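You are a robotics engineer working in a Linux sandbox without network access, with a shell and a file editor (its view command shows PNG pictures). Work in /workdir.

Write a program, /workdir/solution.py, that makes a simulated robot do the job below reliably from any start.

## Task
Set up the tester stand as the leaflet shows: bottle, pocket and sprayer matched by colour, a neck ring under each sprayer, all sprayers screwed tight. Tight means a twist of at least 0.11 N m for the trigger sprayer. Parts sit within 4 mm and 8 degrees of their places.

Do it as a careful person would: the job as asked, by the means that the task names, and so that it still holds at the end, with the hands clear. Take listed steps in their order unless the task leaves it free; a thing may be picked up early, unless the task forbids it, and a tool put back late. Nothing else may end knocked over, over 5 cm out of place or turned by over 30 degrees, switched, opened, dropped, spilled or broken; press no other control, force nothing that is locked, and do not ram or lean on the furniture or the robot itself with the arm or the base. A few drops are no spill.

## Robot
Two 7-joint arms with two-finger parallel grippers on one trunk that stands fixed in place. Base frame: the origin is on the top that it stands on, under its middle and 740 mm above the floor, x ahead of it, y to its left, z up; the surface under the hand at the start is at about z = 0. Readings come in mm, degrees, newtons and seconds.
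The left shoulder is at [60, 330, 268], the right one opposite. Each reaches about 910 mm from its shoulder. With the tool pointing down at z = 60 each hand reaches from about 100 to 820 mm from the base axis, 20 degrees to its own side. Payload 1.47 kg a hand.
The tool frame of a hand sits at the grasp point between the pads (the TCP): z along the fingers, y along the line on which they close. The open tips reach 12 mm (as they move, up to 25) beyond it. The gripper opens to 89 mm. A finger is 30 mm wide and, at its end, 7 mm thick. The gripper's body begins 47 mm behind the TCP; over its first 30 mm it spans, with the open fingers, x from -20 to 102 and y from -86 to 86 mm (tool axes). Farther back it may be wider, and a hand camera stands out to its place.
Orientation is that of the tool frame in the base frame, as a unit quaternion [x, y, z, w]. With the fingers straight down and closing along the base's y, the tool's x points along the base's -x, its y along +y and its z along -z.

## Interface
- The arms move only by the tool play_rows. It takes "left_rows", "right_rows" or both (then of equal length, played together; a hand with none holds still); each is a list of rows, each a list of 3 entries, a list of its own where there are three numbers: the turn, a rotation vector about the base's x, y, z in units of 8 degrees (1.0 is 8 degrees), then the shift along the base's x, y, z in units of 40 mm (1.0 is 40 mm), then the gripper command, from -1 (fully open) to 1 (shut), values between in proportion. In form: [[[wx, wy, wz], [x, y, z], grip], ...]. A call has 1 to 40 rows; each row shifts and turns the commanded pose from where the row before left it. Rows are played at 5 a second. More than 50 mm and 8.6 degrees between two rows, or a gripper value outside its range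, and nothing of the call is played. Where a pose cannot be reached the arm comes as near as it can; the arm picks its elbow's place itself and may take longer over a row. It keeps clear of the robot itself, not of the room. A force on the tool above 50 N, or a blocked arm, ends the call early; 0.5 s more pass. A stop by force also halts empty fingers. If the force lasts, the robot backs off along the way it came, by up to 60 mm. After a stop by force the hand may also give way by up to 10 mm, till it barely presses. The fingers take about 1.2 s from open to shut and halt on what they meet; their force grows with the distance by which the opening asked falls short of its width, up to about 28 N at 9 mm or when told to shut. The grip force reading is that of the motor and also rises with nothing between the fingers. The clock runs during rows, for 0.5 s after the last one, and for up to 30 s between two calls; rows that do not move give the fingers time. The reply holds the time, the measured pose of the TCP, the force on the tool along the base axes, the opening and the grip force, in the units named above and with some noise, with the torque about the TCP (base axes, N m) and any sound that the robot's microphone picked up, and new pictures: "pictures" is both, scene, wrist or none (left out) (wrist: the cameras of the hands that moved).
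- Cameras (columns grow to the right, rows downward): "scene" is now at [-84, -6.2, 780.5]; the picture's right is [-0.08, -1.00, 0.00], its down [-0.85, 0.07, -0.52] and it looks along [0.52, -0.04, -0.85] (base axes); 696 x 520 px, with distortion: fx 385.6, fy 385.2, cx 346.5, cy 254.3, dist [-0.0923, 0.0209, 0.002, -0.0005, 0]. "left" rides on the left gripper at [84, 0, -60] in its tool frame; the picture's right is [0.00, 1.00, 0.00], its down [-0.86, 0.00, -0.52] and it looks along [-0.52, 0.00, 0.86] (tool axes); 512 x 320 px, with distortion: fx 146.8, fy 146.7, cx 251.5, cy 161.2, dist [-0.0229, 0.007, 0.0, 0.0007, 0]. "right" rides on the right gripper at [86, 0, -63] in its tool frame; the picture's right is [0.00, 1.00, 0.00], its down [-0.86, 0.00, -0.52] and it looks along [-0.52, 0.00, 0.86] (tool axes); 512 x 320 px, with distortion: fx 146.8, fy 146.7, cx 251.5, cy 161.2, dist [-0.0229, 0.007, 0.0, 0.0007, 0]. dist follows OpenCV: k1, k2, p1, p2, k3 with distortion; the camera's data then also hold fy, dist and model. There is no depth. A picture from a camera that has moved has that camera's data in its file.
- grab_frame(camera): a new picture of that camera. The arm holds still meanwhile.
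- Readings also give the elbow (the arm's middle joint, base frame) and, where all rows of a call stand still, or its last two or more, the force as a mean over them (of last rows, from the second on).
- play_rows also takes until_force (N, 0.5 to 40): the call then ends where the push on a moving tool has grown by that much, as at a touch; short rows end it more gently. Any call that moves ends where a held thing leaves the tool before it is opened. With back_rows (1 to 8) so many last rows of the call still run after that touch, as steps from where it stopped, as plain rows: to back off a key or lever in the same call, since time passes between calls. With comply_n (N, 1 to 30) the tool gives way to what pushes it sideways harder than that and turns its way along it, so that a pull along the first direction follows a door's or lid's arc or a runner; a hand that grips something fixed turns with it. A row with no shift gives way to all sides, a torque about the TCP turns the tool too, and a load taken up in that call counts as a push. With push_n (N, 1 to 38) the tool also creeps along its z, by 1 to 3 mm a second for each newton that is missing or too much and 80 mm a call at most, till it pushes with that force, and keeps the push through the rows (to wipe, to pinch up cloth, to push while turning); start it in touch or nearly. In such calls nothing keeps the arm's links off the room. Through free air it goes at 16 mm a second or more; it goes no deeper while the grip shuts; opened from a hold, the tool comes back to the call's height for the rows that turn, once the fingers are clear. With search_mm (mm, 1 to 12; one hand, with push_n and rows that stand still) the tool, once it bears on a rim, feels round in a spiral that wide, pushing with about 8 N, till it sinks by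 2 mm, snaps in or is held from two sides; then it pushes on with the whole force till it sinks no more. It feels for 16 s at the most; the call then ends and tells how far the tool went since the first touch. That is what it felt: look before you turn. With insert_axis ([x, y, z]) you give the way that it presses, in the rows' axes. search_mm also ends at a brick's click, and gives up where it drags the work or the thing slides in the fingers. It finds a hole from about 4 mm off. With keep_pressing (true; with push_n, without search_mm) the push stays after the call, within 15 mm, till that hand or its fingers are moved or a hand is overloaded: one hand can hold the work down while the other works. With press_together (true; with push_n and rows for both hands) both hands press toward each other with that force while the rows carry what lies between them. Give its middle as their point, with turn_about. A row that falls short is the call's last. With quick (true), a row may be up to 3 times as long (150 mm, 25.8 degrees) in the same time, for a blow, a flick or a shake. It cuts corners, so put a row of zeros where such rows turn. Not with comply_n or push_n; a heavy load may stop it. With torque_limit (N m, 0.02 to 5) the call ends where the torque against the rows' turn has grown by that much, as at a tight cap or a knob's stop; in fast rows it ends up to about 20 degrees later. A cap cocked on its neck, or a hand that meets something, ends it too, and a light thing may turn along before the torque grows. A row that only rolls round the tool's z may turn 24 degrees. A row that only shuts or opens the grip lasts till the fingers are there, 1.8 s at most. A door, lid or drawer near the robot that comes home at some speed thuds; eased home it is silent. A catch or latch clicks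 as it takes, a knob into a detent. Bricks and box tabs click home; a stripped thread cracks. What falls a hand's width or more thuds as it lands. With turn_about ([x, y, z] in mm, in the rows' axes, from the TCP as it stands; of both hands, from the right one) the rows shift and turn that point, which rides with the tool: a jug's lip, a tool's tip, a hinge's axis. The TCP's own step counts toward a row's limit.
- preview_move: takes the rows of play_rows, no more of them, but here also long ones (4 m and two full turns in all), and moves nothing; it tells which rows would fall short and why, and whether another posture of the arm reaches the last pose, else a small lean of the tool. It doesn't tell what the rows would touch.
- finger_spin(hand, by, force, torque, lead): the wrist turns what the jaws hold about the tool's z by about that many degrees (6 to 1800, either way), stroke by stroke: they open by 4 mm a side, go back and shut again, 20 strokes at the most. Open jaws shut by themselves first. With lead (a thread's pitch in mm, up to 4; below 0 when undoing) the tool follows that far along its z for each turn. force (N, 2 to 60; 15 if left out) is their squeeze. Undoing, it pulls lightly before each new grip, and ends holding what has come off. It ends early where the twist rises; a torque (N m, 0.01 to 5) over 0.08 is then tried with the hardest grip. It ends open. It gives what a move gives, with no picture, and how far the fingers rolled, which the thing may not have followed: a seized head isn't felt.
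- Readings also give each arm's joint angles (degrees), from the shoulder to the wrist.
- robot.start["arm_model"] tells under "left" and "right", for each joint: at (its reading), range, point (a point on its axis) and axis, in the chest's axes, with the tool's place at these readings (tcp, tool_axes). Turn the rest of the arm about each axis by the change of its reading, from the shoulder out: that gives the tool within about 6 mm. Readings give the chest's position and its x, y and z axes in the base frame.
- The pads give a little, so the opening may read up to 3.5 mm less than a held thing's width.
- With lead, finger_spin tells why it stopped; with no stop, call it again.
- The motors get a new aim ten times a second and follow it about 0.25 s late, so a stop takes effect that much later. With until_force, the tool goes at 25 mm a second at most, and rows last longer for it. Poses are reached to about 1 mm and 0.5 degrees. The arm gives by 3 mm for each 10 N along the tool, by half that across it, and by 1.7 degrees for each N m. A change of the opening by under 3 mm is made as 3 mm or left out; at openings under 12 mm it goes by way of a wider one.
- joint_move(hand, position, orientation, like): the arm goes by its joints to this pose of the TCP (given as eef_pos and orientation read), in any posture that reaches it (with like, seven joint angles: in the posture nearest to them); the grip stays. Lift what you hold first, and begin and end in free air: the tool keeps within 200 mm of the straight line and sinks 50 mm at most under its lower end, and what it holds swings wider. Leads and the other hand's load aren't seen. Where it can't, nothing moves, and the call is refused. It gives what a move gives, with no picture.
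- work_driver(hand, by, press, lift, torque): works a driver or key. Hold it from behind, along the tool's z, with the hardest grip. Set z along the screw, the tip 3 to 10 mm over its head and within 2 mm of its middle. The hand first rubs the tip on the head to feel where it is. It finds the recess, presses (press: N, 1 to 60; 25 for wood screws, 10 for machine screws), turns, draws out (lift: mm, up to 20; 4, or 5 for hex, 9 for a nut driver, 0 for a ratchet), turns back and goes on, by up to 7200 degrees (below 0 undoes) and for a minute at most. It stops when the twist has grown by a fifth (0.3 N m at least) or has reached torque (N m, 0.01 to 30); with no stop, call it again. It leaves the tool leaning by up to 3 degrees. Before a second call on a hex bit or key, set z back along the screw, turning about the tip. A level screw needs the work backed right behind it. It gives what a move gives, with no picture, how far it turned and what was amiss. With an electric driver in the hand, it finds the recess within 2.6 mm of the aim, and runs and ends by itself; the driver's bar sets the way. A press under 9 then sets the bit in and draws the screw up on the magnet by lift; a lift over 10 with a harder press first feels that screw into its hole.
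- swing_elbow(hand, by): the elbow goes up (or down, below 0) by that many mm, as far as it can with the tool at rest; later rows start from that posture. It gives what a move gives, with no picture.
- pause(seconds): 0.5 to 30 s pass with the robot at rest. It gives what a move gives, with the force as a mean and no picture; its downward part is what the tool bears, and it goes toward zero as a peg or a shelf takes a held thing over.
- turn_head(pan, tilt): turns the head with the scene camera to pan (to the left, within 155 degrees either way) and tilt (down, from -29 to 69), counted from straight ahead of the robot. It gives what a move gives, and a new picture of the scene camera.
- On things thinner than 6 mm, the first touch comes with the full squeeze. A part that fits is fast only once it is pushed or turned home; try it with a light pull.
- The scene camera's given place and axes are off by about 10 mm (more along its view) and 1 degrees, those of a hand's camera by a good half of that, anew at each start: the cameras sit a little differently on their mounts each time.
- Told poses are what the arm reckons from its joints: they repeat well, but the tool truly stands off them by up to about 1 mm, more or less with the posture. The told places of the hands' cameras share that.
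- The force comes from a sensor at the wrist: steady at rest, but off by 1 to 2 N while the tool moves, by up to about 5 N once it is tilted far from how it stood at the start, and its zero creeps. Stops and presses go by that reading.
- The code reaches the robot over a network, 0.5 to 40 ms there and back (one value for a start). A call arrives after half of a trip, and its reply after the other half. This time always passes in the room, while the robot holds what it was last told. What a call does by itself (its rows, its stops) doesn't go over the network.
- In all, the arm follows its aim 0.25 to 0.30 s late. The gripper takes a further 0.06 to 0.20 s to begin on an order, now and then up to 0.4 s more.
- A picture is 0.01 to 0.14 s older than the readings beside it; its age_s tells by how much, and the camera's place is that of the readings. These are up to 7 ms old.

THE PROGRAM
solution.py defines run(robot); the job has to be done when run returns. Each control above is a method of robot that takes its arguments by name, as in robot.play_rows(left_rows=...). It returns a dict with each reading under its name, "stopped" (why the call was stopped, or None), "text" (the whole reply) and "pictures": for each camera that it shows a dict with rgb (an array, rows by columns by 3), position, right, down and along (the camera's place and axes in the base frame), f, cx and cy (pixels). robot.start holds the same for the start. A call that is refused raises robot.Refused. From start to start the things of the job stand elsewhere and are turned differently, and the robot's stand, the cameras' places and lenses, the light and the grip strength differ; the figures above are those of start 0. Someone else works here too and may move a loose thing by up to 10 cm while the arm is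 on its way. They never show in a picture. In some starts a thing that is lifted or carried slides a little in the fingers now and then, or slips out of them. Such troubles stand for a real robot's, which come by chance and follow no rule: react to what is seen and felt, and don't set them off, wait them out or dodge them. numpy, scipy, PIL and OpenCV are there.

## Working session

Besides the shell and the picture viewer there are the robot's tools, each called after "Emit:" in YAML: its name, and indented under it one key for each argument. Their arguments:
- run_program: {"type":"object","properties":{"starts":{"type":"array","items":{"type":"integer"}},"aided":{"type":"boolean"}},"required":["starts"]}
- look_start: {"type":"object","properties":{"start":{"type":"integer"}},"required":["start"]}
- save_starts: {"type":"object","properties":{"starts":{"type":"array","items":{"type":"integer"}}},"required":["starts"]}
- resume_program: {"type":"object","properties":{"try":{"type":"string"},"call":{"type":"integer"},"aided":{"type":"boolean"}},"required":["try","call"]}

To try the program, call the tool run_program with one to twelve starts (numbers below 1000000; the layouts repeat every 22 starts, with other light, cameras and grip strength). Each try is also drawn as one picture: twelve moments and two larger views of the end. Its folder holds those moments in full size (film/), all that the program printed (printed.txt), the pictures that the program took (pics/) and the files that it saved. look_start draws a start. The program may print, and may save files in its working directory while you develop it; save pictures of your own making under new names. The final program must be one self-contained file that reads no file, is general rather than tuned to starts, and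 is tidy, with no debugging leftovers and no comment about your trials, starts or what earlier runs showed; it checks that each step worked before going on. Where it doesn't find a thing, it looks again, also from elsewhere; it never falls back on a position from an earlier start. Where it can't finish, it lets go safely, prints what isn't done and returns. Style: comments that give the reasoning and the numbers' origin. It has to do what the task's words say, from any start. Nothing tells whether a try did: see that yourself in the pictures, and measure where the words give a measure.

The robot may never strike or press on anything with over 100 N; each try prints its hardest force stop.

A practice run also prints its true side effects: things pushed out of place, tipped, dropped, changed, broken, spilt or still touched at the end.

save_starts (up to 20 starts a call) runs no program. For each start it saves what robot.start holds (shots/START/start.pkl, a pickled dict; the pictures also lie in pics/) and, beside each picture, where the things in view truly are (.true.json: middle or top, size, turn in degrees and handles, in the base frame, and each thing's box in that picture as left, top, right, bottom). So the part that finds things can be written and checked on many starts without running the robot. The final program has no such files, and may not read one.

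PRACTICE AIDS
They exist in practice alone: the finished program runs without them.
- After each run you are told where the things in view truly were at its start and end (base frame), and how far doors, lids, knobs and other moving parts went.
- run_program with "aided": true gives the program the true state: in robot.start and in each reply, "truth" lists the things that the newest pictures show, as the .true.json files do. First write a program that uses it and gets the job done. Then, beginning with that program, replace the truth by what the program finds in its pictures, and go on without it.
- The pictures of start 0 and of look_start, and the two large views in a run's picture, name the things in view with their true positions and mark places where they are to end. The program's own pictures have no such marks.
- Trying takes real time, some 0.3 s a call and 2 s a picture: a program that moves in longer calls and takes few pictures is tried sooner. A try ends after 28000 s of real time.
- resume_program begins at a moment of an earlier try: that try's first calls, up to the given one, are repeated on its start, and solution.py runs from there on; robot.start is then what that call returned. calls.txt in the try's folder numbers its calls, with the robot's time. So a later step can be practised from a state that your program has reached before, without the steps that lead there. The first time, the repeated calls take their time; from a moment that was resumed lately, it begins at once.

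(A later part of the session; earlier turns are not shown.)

Emit:
run_program:
  starts: [122,123,124,125,126,127,128,129,130,131]

```text
start 122: the program ran to its end; ended at 1559 s after 841 calls; force stops 0; side effects: none; picture: runs/051_start122/film.png
truly, at the start (base frame, mm): spray bottle middle [192.0, 359.0, 80.0], turned -9.0 degrees; neck ring middle [316.0, 60.0, 9.0], turned 159.0 degrees; spray bottle middle [450.0, 720.0, 80.0], turned -26.0 degrees; neck ring middle [241.0, -54.0, 9.0], turned 146.0 degrees; spray bottle middle [480.0, 453.0, 80.0], turned -33.0 degrees; neck ring middle [323.0, -121.0, 9.0], turned -129.0 degrees; spray bottle middle [263.0, 477.0, 80.0], turned -172.0 degrees; neck ring middle [104.0, -164.0, 9.0], turned 72.0 degrees; square post middle [249.0, 170.0, 8.0], turned -99.0 degrees; tester sign middle [107.0, 651.0, 45.0], turned -1.0 degrees; trigger sprayer middle [422.0, -80.0, 96.0], turned -90.0 degrees; trigger sprayer middle [422.0, 40.0, 96.0], turned -90.0 degrees; trigger sprayer middle [426.0, -183.0, 18.0], turned -41.0 degrees; trigger sprayer middle [422.0, -20.0, 96.0], turned -90.0 degrees; leaflet middle [674.0, 662.0, 133.0], turned -87.0 degrees
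truly, at the end (base frame, mm): spray bottle middle [458.0, 308.0, 118.0], turned 87.0 degrees; neck ring middle [458.0, 308.0, 173.0], turned -29.0 degrees; spray bottle middle [458.0, 192.0, 118.0], turned -93.0 degrees; neck ring middle [458.0, 192.0, 173.0], turned -118.0 degrees; spray bottle middle [342.0, 308.0, 88.0], turned -93.0 degrees; neck ring middle [341.0, 308.0, 143.0], turned 65.0 degrees; spray bottle middle [342.0, 192.0, 88.0], turned 87.0 degrees; neck ring middle [341.0, 193.0, 143.0], turned 109.0 degrees; square post middle [400.0, 250.0, 133.0], turned -180.0 degrees; tester sign middle [400.0, 250.0, 283.0], turned -89.0 degrees; trigger sprayer middle [450.0, 307.0, 158.0], turned -88.0 degrees; trigger sprayer middle [450.0, 191.0, 158.0], turned -88.0 degrees; trigger sprayer middle [334.0, 308.0, 128.0], turned -89.0 degrees; trigger sprayer middle [334.0, 192.0, 128.0], turned -87.0 degrees

start 123: the program ran to its end; ended at 1640 s after 920 calls; force stops 0; side effects: none; picture: runs/051_start123/film.png
truly, at the start (base frame, mm): spray bottle middle [386.0, 101.0, 80.0], turned -154.0 degrees; neck ring middle [179.0, -192.0, 9.0], turned 87.0 degrees; spray bottle middle [491.0, 324.0, 80.0], turned -44.0 degrees; neck ring middle [299.0, -310.0, 9.0], turned -142.0 degrees; spray bottle middle [492.0, 183.0, 80.0], turned -76.0 degrees; neck ring middle [264.0, -406.0, 9.0], turned 108.0 degrees; spray bottle middle [306.0, 243.0, 80.0], turned -140.0 degrees; neck ring middle [391.0, -607.0, 9.0], turned 93.0 degrees; square post middle [274.0, 36.0, 8.0], turned -100.0 degrees; tester sign middle [161.0, 12.0, 45.0], turned 107.0 degrees; trigger sprayer middle [422.0, -380.0, 96.0], turned -90.0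 degrees; trigger sprayer middle [422.0, -260.0, 96.0], turned -90.0 degrees; trigger sprayer middle [422.0, -440.0, 96.0], turned -90.0 degrees; trigger sprayer middle [422.0, -320.0, 96.0], turned -90.0 degrees
truly, at the end (base frame, mm): spray bottle middle [458.0, 8.0, 118.0], turned -93.0 degrees; neck ring middle [458.0, 8.0, 173.0], turned 78.0 degrees; spray bottle middle [458.0, -109.0, 118.0], turned -93.0 degrees; neck ring middle [458.0, -108.0, 173.0], turned 170.0 degrees; spray bottle middle [342.0, 8.0, 88.0], turned -93.0 degrees; neck ring middle [343.0, 8.0, 143.0], turned -167.0 degrees; spray bottle middle [342.0, -108.0, 88.0], turned -93.0 degrees; neck ring middle [342.0, -107.0, 143.0], turned -176.0 degrees; square post middle [400.0, -50.0, 133.0], turned -91.0 degrees; tester sign middle [400.0, -50.0, 283.0], turned 89.0 degrees; trigger sprayer middle [450.0, 7.0, 158.0], turned -87.0 degrees; trigger sprayer middle [450.0, -109.0, 158.0], turned -90.0 degrees; trigger sprayer middle [334.0, 7.0, 128.0], turned -89.0 degrees; trigger sprayer middle [334.0, -108.0, 128.0], turned -89.0 degrees

start 124: the program ran to its end; ended at 1661 s after 932 calls; force stops 0; side effects: none; picture: runs/051_start124/film.png
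truly, at the start (base frame, mm): spray bottle middle [341.0, 371.0, 80.0], turned -149.0 degrees; neck ring middle [195.0, -95.0, 9.0], turned 103.0 degrees; spray bottle middle [386.0, 590.0, 80.0], turned 163.0 degrees; neck ring middle [298.0, -141.0, 9.0], turned -168.0 degrees; spray bottle middle [515.0, 331.0, 80.0], turned 26.0 degrees; neck ring middle [105.0, -169.0, 9.0], turned -67.0 degrees; spray bottle middle [353.0, 491.0, 80.0], turned -93.0 degrees; neck ring middle [223.0, -256.0, 9.0], turned 98.0 degrees; square post middle [210.0, 183.0, 8.0], turned -56.0 degrees; tester sign middle [225.0, 447.0, 45.0], turned 124.0 degrees; trigger sprayer middle [422.0, -180.0, 96.0], turned -90.0 degrees; trigger sprayer middle [422.0, -60.0, 96.0], turned -90.0 degrees; trigger sprayer middle [267.0, -347.0, 18.0], turned 157.0 degrees; trigger sprayer middle [422.0, -120.0, 96.0], turned -90.0 degrees; leaflet middle [676.0, 530.0, 133.0], turned -93.0 degrees
truly, at the end (base frame, mm): spray bottle middle [458.0, 208.0, 118.0], turned -93.0 degrees; neck ring middle [458.0, 92.0, 173.0], turned 85.0 degrees; spray bottle middle [458.0, 92.0, 118.0], turned 87.0 degrees; neck ring middle [458.0, 209.0, 173.0], turned 82.0 degrees; spray bottle middle [342.0, 207.0, 88.0], turned 87.0 degrees; neck ring middle [342.0, 208.0, 143.0], turned -172.0 degrees; spray bottle middle [342.0, 92.0, 88.0], turned -93.0 degrees; neck ring middle [342.0, 94.0, 143.0], turned 84.0 degrees; square post middle [400.0, 150.0, 133.0], turned 90.0 degrees; tester sign middle [400.0, 150.0, 283.0], turned 91.0 degrees; trigger sprayer middle [450.0, 208.0, 158.0], turned -88.0 degrees; trigger sprayer middle [450.0, 92.0, 158.0], turned -90.0 degrees; trigger sprayer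 middle [334.0, 207.0, 128.0], turned -90.0 degrees; trigger sprayer middle [334.0, 92.0, 128.0], turned -89.0 degrees

start 125: the program ran to its end; ended at 318 s after 159 calls; force stops 0; side effects: none; picture: runs/051_start125/film.png
truly, at the start (base frame, mm): spray bottle middle [331.0, 100.0, 80.0], turned 133.0 degrees; neck ring middle [315.0, -278.0, 9.0], turned 106.0 degrees; spray bottle middle [405.0, 333.0, 80.0], turned 173.0 degrees; neck ring middle [232.0, -355.0, 9.0], turned -32.0 degrees; spray bottle middle [475.0, 130.0, 80.0], turned 15.0 degrees; neck ring middle [302.0, -353.0, 9.0], turned -13.0 degrees; spray bottle middle [312.0, 261.0, 80.0], turned -159.0 degrees; neck ring middle [313.0, -526.0, 9.0], turned -136.0 degrees; square post middle [164.0, -103.0, 8.0], turned -119.0 degrees; tester sign middle [107.0, 124.0, 45.0], turned 45.0 degrees; trigger sprayer middle [372.0, -430.0, 96.0], turned -90.0 degrees; trigger sprayer middle [464.0, -202.0, 18.0], turned -118.0 degrees; trigger sprayer middle [404.0, -471.0, 18.0], turned -49.0 degrees; trigger sprayer middle [454.0, -386.0, 18.0], turned 125.0 degrees; leaflet middle [630.0, 317.0, 133.0], turned -89.0 degrees
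truly, at the end (base frame, mm): spray bottle middle [408.0, -42.0, 118.0], turned 90.0 degrees; neck ring middle [315.0, -278.0, 9.0], turned 106.0 degrees; spray bottle middle [522.0, 374.0, 34.0], turned 1.0 degrees; neck ring middle [232.0, -355.0, 9.0], turned -32.0 degrees; spray bottle middle [293.0, -42.0, 88.0], turned -90.0 degrees; neck ring middle [302.0, -353.0, 9.0], turned -13.0 degrees; spray bottle middle [292.0, -158.0, 88.0], turned 90.0 degrees; neck ring middle [313.0, -526.0, 9.0], turned -136.0 degrees; square post middle [164.0, -103.0, 8.0], turned -119.0 degrees; tester sign middle [107.0, 124.0, 45.0], turned 45.0 degrees; trigger sprayer middle [372.0, -430.0, 96.0], turned -90.0 degrees; trigger sprayer middle [464.0, -202.0, 18.0], turned -118.0 degrees; trigger sprayer middle [404.0, -471.0, 18.0], turned -49.0 degrees; trigger sprayer middle [454.0, -386.0, 18.0], turned 125.0 degrees
Stopped: no hand can get at the green bottle. Not done: the green bottle in its pocket; a ring on the blue bottle; a ring on the green bottle; a ring on the red bottle; a ring on the white bottle; the white sprayer tight on its bottle; the red sprayer tight on its bottle; the green sprayer tight on its bottle; the blue sprayer tight on its bottle; the post in its socket; the sign on the post.

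start 126: the program ran to its end; ended at 1685 s after 890 calls; force stops 0; side effects: none; picture: runs/051_start126/film.png
truly, at the start (base frame, mm): spray bottle middle [352.0, 191.0, 80.0], turned -171.0 degrees; neck ring middle [334.0, -124.0, 9.0], turned 127.0 degrees; spray bottle middle [495.0, 407.0, 80.0], turned -1.0 degrees; neck ring middle [320.0, -236.0, 9.0], turned -75.0 degrees; spray bottle middle [466.0, 319.0, 80.0], turned -130.0 degrees; neck ring middle [118.0, -236.0, 9.0], turned 11.0 degrees; spray bottle middle [239.0, 337.0, 80.0], turned -1.0 degrees; neck ring middle [304.0, -402.0, 9.0], turned -10.0 degrees; square post middle [249.0, 150.0, 8.0], turned -103.0 degrees; tester sign middle [454.0, 470.0, 45.0], turned -179.0 degrees; trigger sprayer middle [422.0, -280.0, 96.0], turned -90.0 degrees; trigger sprayer middle [422.0, -160.0, 96.0], turned -90.0 degrees; trigger sprayer middle [409.0, -358.0, 18.0], turned -135.0 degrees; trigger sprayer middle [422.0, -220.0, 96.0], turned -90.0 degrees; leaflet middle [676.0, 458.0, 133.0], turned -89.0 degrees
truly, at the end (base frame, mm): spray bottle middle [458.0, 108.0, 118.0], turned -93.0 degrees; neck ring middle [458.0, 108.0, 173.0], turned 72.0 degrees; spray bottle middle [458.0, -8.0, 118.0], turned -93.0 degrees; neck ring middle [458.0, -7.0, 173.0], turned -151.0 degrees; spray bottle middle [342.0, 108.0, 88.0], turned -93.0 degrees; neck ring middle [341.0, 108.0, 143.0], turned 19.0 degrees; spray bottle middle [342.0, -8.0, 88.0], turned -93.0 degrees; neck ring middle [342.0, -7.0, 143.0], turned 43.0 degrees; square post middle [400.0, 50.0, 133.0], turned -90.0 degrees; tester sign middle [400.0, 50.0, 283.0], turned 90.0 degrees; trigger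 sprayer middle [450.0, 108.0, 158.0], turned -90.0 degrees; trigger sprayer middle [450.0, -8.0, 158.0], turned -89.0 degrees; trigger sprayer middle [334.0, 108.0, 128.0], turned -88.0 degrees; trigger sprayer middle [334.0, -8.0, 128.0], turned -89.0 degrees

start 127: the program ran to its end; ended at 1672 s after 900 calls; force stops 0; side effects: none; picture: runs/051_start127/film.png
truly, at the start (base frame, mm): spray bottle middle [375.0, 456.0, 80.0], turned 172.0 degrees; neck ring middle [264.0, 74.0, 9.0], turned -150.0 degrees; spray bottle middle [476.0, 635.0, 80.0], turned -47.0 degrees; neck ring middle [125.0, -3.0, 9.0], turned -53.0 degrees; spray bottle middle [489.0, 478.0, 80.0], turned 173.0 degrees; neck ring middle [326.0, -100.0, 9.0], turned -81.0 degrees; spray bottle middle [399.0, 540.0, 80.0], turned -65.0 degrees; neck ring middle [221.0, -148.0, 9.0], turned -16.0 degrees; square post middle [216.0, 261.0, 8.0], turned -79.0 degrees; tester sign middle [103.0, 580.0, 45.0], turned -179.0 degrees; trigger sprayer middle [403.0, -128.0, 18.0], turned 26.0 degrees; trigger sprayer middle [354.0, 93.0, 13.0], turned -130.0 degrees; trigger sprayer middle [540.0, -104.0, 18.0], turned -103.0 degrees; trigger sprayer middle [422.0, -20.0, 96.0], turned -90.0 degrees
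truly, at the end (base frame, mm): spray bottle middle [458.0, 308.0, 118.0], turned 87.0 degrees; neck ring middle [458.0, 307.0, 173.0], turned -95.0 degrees; spray bottle middle [458.0, 192.0, 118.0], turned -93.0 degrees; neck ring middle [342.0, 308.0, 143.0], turned -156.0 degrees; spray bottle middle [342.0, 307.0, 88.0], turned 87.0 degrees; neck ring middle [458.0, 193.0, 173.0], turned -94.0 degrees; spray bottle middle [342.0, 192.0, 88.0], turned -93.0 degrees; neck ring middle [343.0, 193.0, 143.0], turned 15.0 degrees; square post middle [400.0, 250.0, 133.0], turned 180.0 degrees; tester sign middle [400.0, 250.0, 283.0], turned 90.0 degrees; trigger sprayer middle [450.0, 308.0, 158.0], turned -88.0 degrees; trigger sprayer middle [450.0, 192.0, 158.0], turned -90.0 degrees; trigger sprayer middle [334.0, 308.0, 128.0], turned -90.0 degrees; trigger sprayer middle [334.0, 191.0, 128.0], turned -88.0 degrees

start 128: the program ran to its end; ended at 1644 s after 916 calls; force stops 0; side effects: none; picture: runs/051_start128/film.png
truly, at the start (base frame, mm): spray bottle middle [384.0, 143.0, 80.0], turned -26.0 degrees; neck ring middle [226.0, -295.0, 9.0], turned 173.0 degrees; spray bottle middle [324.0, 435.0, 80.0], turned -62.0 degrees; neck ring middle [293.0, -369.0, 9.0], turned 10.0 degrees; spray bottle middle [479.0, 225.0, 80.0], turned 136.0 degrees; neck ring middle [176.0, -424.0, 9.0], turned -80.0 degrees; spray bottle middle [311.0, 237.0, 80.0], turned 123.0 degrees; neck ring middle [304.0, -550.0, 9.0], turned -91.0 degrees; square post middle [224.0, -62.0, 8.0], turned -86.0 degrees; tester sign middle [82.0, 202.0, 45.0], turned 51.0 degrees; trigger sprayer middle [422.0, -380.0, 96.0], turned -90.0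 degrees; trigger sprayer middle [356.0, -199.0, 17.0], turned -95.0 degrees; trigger sprayer middle [422.0, -440.0, 96.0], turned -90.0 degrees; trigger sprayer middle [422.0, -320.0, 96.0], turned -90.0 degrees
truly, at the end (base frame, mm): spray bottle middle [458.0, 8.0, 118.0], turned -93.0 degrees; neck ring middle [457.0, 9.0, 173.0], turned -136.0 degrees; spray bottle middle [458.0, -108.0, 118.0], turned -93.0 degrees; neck ring middle [458.0, -108.0, 173.0], turned 85.0 degrees; spray bottle middle [342.0, 8.0, 88.0], turned 87.0 degrees; neck ring middle [343.0, 8.0, 143.0], turned -1.0 degrees; spray bottle middle [342.0, -108.0, 88.0], turned 87.0 degrees; neck ring middle [342.0, -108.0, 143.0], turned -5.0 degrees; square post middle [400.0, -50.0, 133.0], turned -90.0 degrees; tester sign middle [400.0, -51.0, 283.0], turned -90.0 degrees; trigger sprayer middle [450.0, 8.0, 158.0], turned -90.0 degrees; trigger sprayer middle [450.0, -108.0, 158.0], turned -90.0 degrees; trigger sprayer middle [334.0, 8.0, 128.0], turned -88.0 degrees; trigger sprayer middle [334.0, -108.0, 128.0], turned -87.0 degrees

start 129: the program ran to its end; ended at 1598 s after 846 calls; force stops 0; side effects: none; picture: runs/051_start129/film.png
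truly, at the start (base frame, mm): spray bottle middle [202.0, 363.0, 80.0], turned 122.0 degrees; neck ring middle [221.0, -63.0, 9.0], turned 174.0 degrees; spray bottle middle [365.0, 513.0, 80.0], turned 154.0 degrees; neck ring middle [266.0, -175.0, 9.0], turned 140.0 degrees; spray bottle middle [348.0, 335.0, 80.0], turned 10.0 degrees; neck ring middle [111.0, -99.0, 9.0], turned -71.0 degrees; spray bottle middle [393.0, 418.0, 80.0], turned -68.0 degrees; neck ring middle [141.0, -222.0, 9.0], turned -175.0 degrees; square post middle [169.0, 80.0, 8.0], turned -96.0 degrees; tester sign middle [96.0, 509.0, 45.0], turned -75.0 degrees; trigger sprayer middle [372.0, -230.0, 96.0], turned -90.0 degrees; trigger sprayer middle [390.0, -44.0, 23.0], turned -24.0 degrees; trigger sprayer middle [334.0, -322.0, 18.0], turned -93.0 degrees; trigger sprayer middle [372.0, -170.0, 96.0], turned -90.0 degrees; leaflet middle [587.0, 550.0, 133.0], turned -89.0 degrees
truly, at the end (base frame, mm): spray bottle middle [408.0, 158.0, 118.0], turned 87.0 degrees; neck ring middle [407.0, 158.0, 173.0], turned -116.0 degrees; spray bottle middle [408.0, 42.0, 118.0], turned 88.0 degrees; neck ring middle [408.0, 42.0, 173.0], turned 101.0 degrees; spray bottle middle [292.0, 158.0, 88.0], turned -93.0 degrees; neck ring middle [292.0, 158.0, 143.0], turned -87.0 degrees; spray bottle middle [292.0, 42.0, 88.0], turned -93.0 degrees; neck ring middle [291.0, 43.0, 143.0], turned -166.0 degrees; square post middle [350.0, 100.0, 133.0], turned -90.0 degrees; tester sign middle [350.0, 100.0, 283.0], turned 90.0 degrees; trigger sprayer middle [400.0, 158.0, 158.0], turned -90.0 degrees; trigger sprayer middle [400.0, 41.0, 158.0], turned -87.0 degrees; trigger sprayer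 middle [284.0, 158.0, 128.0], turned -88.0 degrees; trigger sprayer middle [284.0, 42.0, 128.0], turned -88.0 degrees

start 130: the program ran to its end; ended at 1640 s after 878 calls; force stops 0; side effects: none; picture: runs/051_start130/film.png
truly, at the start (base frame, mm): spray bottle middle [403.0, 251.0, 80.0], turned 62.0 degrees; neck ring middle [234.0, -126.0, 9.0], turned 41.0 degrees; spray bottle middle [350.0, 547.0, 80.0], turned 48.0 degrees; neck ring middle [253.0, -256.0, 9.0], turned 77.0 degrees; spray bottle middle [326.0, 266.0, 80.0], turned -100.0 degrees; neck ring middle [322.0, -137.0, 9.0], turned -58.0 degrees; spray bottle middle [310.0, 386.0, 80.0], turned 47.0 degrees; neck ring middle [146.0, -267.0, 9.0], turned -51.0 degrees; square post middle [228.0, 60.0, 8.0], turned -101.0 degrees; tester sign middle [494.0, 357.0, 45.0], turned -93.0 degrees; trigger sprayer middle [422.0, -280.0, 96.0], turned -90.0 degrees; trigger sprayer middle [449.0, -116.0, 18.0], turned 163.0 degrees; trigger sprayer middle [415.0, -424.0, 15.0], turned -131.0 degrees; trigger sprayer middle [422.0, -220.0, 96.0], turned -90.0 degrees; leaflet middle [655.0, 459.0, 133.0], turned -92.0 degrees
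truly, at the end (base frame, mm): spray bottle middle [458.0, 108.0, 118.0], turned 87.0 degrees; neck ring middle [458.0, -9.0, 173.0], turned 15.0 degrees; spray bottle middle [458.0, -9.0, 118.0], turned -93.0 degrees; neck ring middle [343.0, 107.0, 143.0], turned 99.0 degrees; spray bottle middle [342.0, 108.0, 88.0], turned -93.0 degrees; neck ring middle [458.0, 108.0, 173.0], turned -61.0 degrees; spray bottle middle [342.0, -8.0, 88.0], turned -93.0 degrees; neck ring middle [342.0, -9.0, 143.0], turned -33.0 degrees; square post middle [400.0, 50.0, 133.0], turned -90.0 degrees; tester sign middle [400.0, 50.0, 283.0], turned 90.0 degrees; trigger sprayer middle [450.0, 108.0, 158.0], turned -89.0 degrees; trigger sprayer middle [450.0, -9.0, 158.0], turned -90.0 degrees; trigger sprayer middle [334.0, 107.0, 128.0], turned -88.0 degrees; trigger sprayer middle [334.0, -8.0, 128.0], turned -90.0 degrees

start 131: the program ran to its end; ended at 1672 s after 875 calls; force stops 0; side effects: none; picture: runs/051_start131/film.png
truly, at the start (base frame, mm): spray bottle middle [370.0, 149.0, 80.0], turned 95.0 degrees; neck ring middle [332.0, -212.0, 9.0], turned -88.0 degrees; spray bottle middle [395.0, 398.0, 80.0], turned -40.0 degrees; neck ring middle [271.0, -286.0, 9.0], turned 166.0 degrees; spray bottle middle [460.0, 136.0, 80.0], turned -54.0 degrees; neck ring middle [199.0, -333.0, 9.0], turned -160.0 degrees; spray bottle middle [452.0, 251.0, 80.0], turned -120.0 degrees; neck ring middle [197.0, -457.0, 9.0], turned 29.0 degrees; square post middle [236.0, -106.0, 8.0], turned -113.0 degrees; tester sign middle [172.0, 95.0, 45.0], turned 16.0 degrees; trigger sprayer middle [422.0, -380.0, 96.0], turned -90.0 degrees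; trigger sprayer middle [467.0, -172.0, 18.0], turned -24.0 degrees; trigger sprayer middle [502.0, -480.0, 18.0], turned -132.0 degrees; trigger sprayer middle [508.0, -354.0, 18.0], turned 9.0 degrees; leaflet middle [670.0, 237.0, 133.0], turned -94.0 degrees
truly, at the end (base frame, mm): spray bottle middle [458.0, 8.0, 118.0], turned 87.0 degrees; neck ring middle [458.0, 8.0, 173.0], turned -99.0 degrees; spray bottle middle [458.0, -109.0, 118.0], turned -93.0 degrees; neck ring middle [457.0, -109.0, 173.0], turned 149.0 degrees; spray bottle middle [342.0, 8.0, 88.0], turned -93.0 degrees; neck ring middle [342.0, 9.0, 143.0], turned -112.0 degrees; spray bottle middle [342.0, -108.0, 88.0], turned -93.0 degrees; neck ring middle [343.0, -109.0, 143.0], turned 129.0 degrees; square post middle [400.0, -50.0, 133.0], turned 90.0 degrees; tester sign middle [400.0, -50.0, 283.0], turned 90.0 degrees; trigger sprayer middle [450.0, 8.0, 158.0], turned -90.0 degrees; trigger sprayer middle [450.0, -109.0, 158.0], turned -87.0 degrees; trigger sprayer middle [334.0, 8.0, 128.0], turned -90.0 degrees; trigger sprayer middle [334.0, -109.0, 128.0], turned -87.0 degrees
```

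View /workdir/runs/051_start125/film.png

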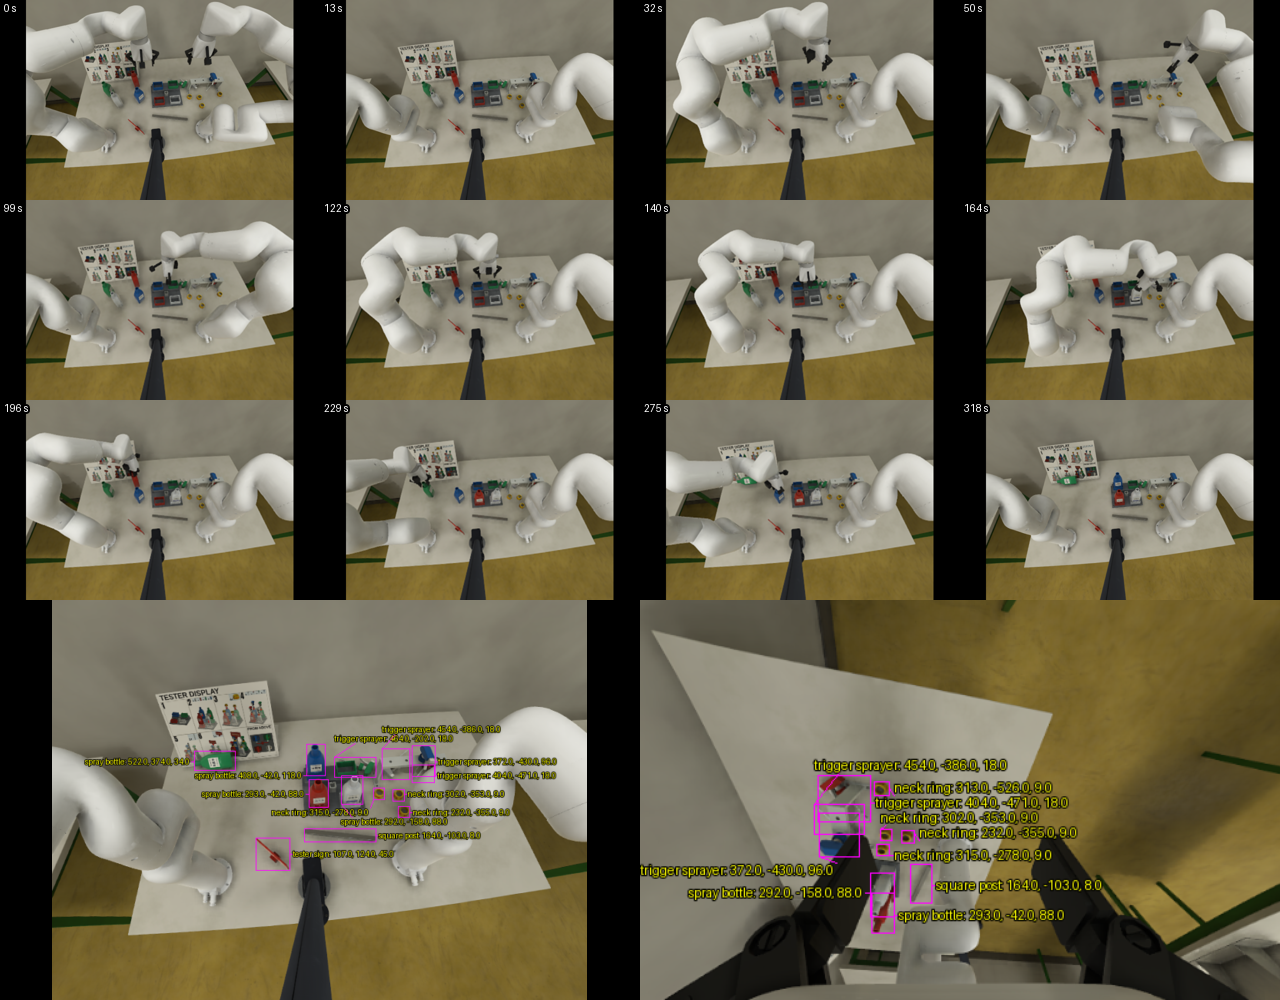

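```bash
cd /workdir; sed -n 70,160p runs/051_start125/calls.txt | tr '\n' ';'; ls runs/051_start125/pics | grep png | tr '\n' ' '; wc -l dev/s*.py; ls dev
```

```text
70 150.9 s play_rows;71 153.8 s play_rows;72 155.6 s play_rows;73 157.2 s play_rows;74 160.2 s play_rows;75 162.2 s joint_move;76 164.5 s play_rows;77 164.5 s grab_frame;78 166.3 s play_rows;79 167.4 s play_rows;80 168.5 s pause;81 169.5 s pause;82 170.5 s pause;83 171.5 s pause;84 174.4 s play_rows;85 175.9 s play_rows;86 177.8 s play_rows;87 177.8 s grab_frame;88 180.6 s play_rows;89 182.6 s play_rows;90 185.0 s joint_move;91 187.6 s play_rows;92 187.6 s grab_frame;93 189.8 s play_rows;94 190.9 s play_rows;95 193.9 s play_rows;96 195.6 s play_rows;97 197.2 s play_rows;98 200.2 s play_rows;99 202.3 s joint_move;100 204.6 s play_rows;101 204.6 s grab_frame;102 206.3 s play_rows;103 207.5 s play_rows;104 208.5 s pause;105 209.5 s pause;106 210.6 s pause;107 211.6 s pause;108 214.3 s play_rows;109 215.9 s play_rows;110 217.7 s play_rows;111 217.8 s grab_frame;112 220.7 s play_rows;113 223.3 s joint_move;114 223.3 s grab_frame;115 225.3 s play_rows;116 226.4 s play_rows;117 229.4 s play_rows;118 231.2 s play_rows;119 232.7 s play_rows;120 235.7 s play_rows;121 237.1 s joint_move;122 239.6 s pause;123 240.8 s play_rows;124 243.3 s joint_move;125 245.4 s play_rows;126 245.4 s grab_frame;127 248.3 s joint_move;128 248.3 s grab_frame;129 251.3 s joint_move;130 251.3 s grab_frame;131 258.5 s pause;132 261.9 s pause;133 266.5 s play_rows;134 269.8 s joint_move;135 269.8 s grab_frame;136 272.1 s play_rows;137 275.0 s play_rows;138 276.8 s play_rows;139 278.4 s play_rows;140 281.4 s play_rows;141 283.0 s joint_move;142 285.1 s play_rows;143 285.1 s grab_frame;144 286.8 s play_rows;145 287.9 s pause;146 288.9 s pause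;147 289.9 s pause;148 290.9 s pause;149 293.8 s play_rows;150 295.4 s play_rows;151 297.2 s play_rows;152 297.2 s grab_frame;153 300.4 s pause;154 303.7 s pause;155 307.0 s pause;156 310.3 s pause;157 313.6 s pause;158 315.7 s joint_move;159 318.5 s joint_move;000_left.png 000_right.png 000_scene.png 009_scene.png 013_left.png 015_left.png 019_left.png 021_left.png 027_left.png 034_right.png 037_right.png 041_right.png 043_right.png 048_right.png 052_right.png 059_right.png 068_left.png 076_left.png 085_left.png 096_left.png 107_left.png 113_left.png 123_left.png 135_left.png 138_left.png 152_left.png 154_left.png 156_left.png 162_left.png 171_left.png 181_left.png     45 dev/s0_debug.py
   257 dev/s1_geom.py
    64 dev/s2_shapes.py
   238 dev/s3_view.py
   155 dev/s4_arm.py
   279 dev/s5_motion.py
   116 dev/s6_search.py
   391 dev/s7_bench.py
   447 dev/s8_hands.py
   348 dev/s9_job.py
    18 dev/show.py
    12 dev/sv.py
  2370 total
b1.py
b2.py
build.py
cal012.pkl
dv.py
ed.py
ends_050.png
endsheet.py
l1.py
lg.sh
mc.py
mc2.py
mc3.py
mct.py
offl.py
old
reg.py
regs.py
s0_debug.py
s1_geom.py
s2_shapes.py
s3_view.py
s4_arm.py
s5_motion.py
s6_search.py
s7_bench.py
s8_hands.py
s9_job.py
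show.py
sm.sh
sv.py
t10.py
t11.py
t12.py
t3.py
t4.py
t5.py
t6.py
t7.py
t8.py
t9.py
v1.py
v2.py
v3.py
w1.py
w10.py
w11.py
w12.py
w13.py
w14.py
w15.py
w16.py
w17.py
w18.py
w2.py
w3.py
w4.py
w5.py
w6.py
w7.py
w8.py
w9.py
x1.py
```

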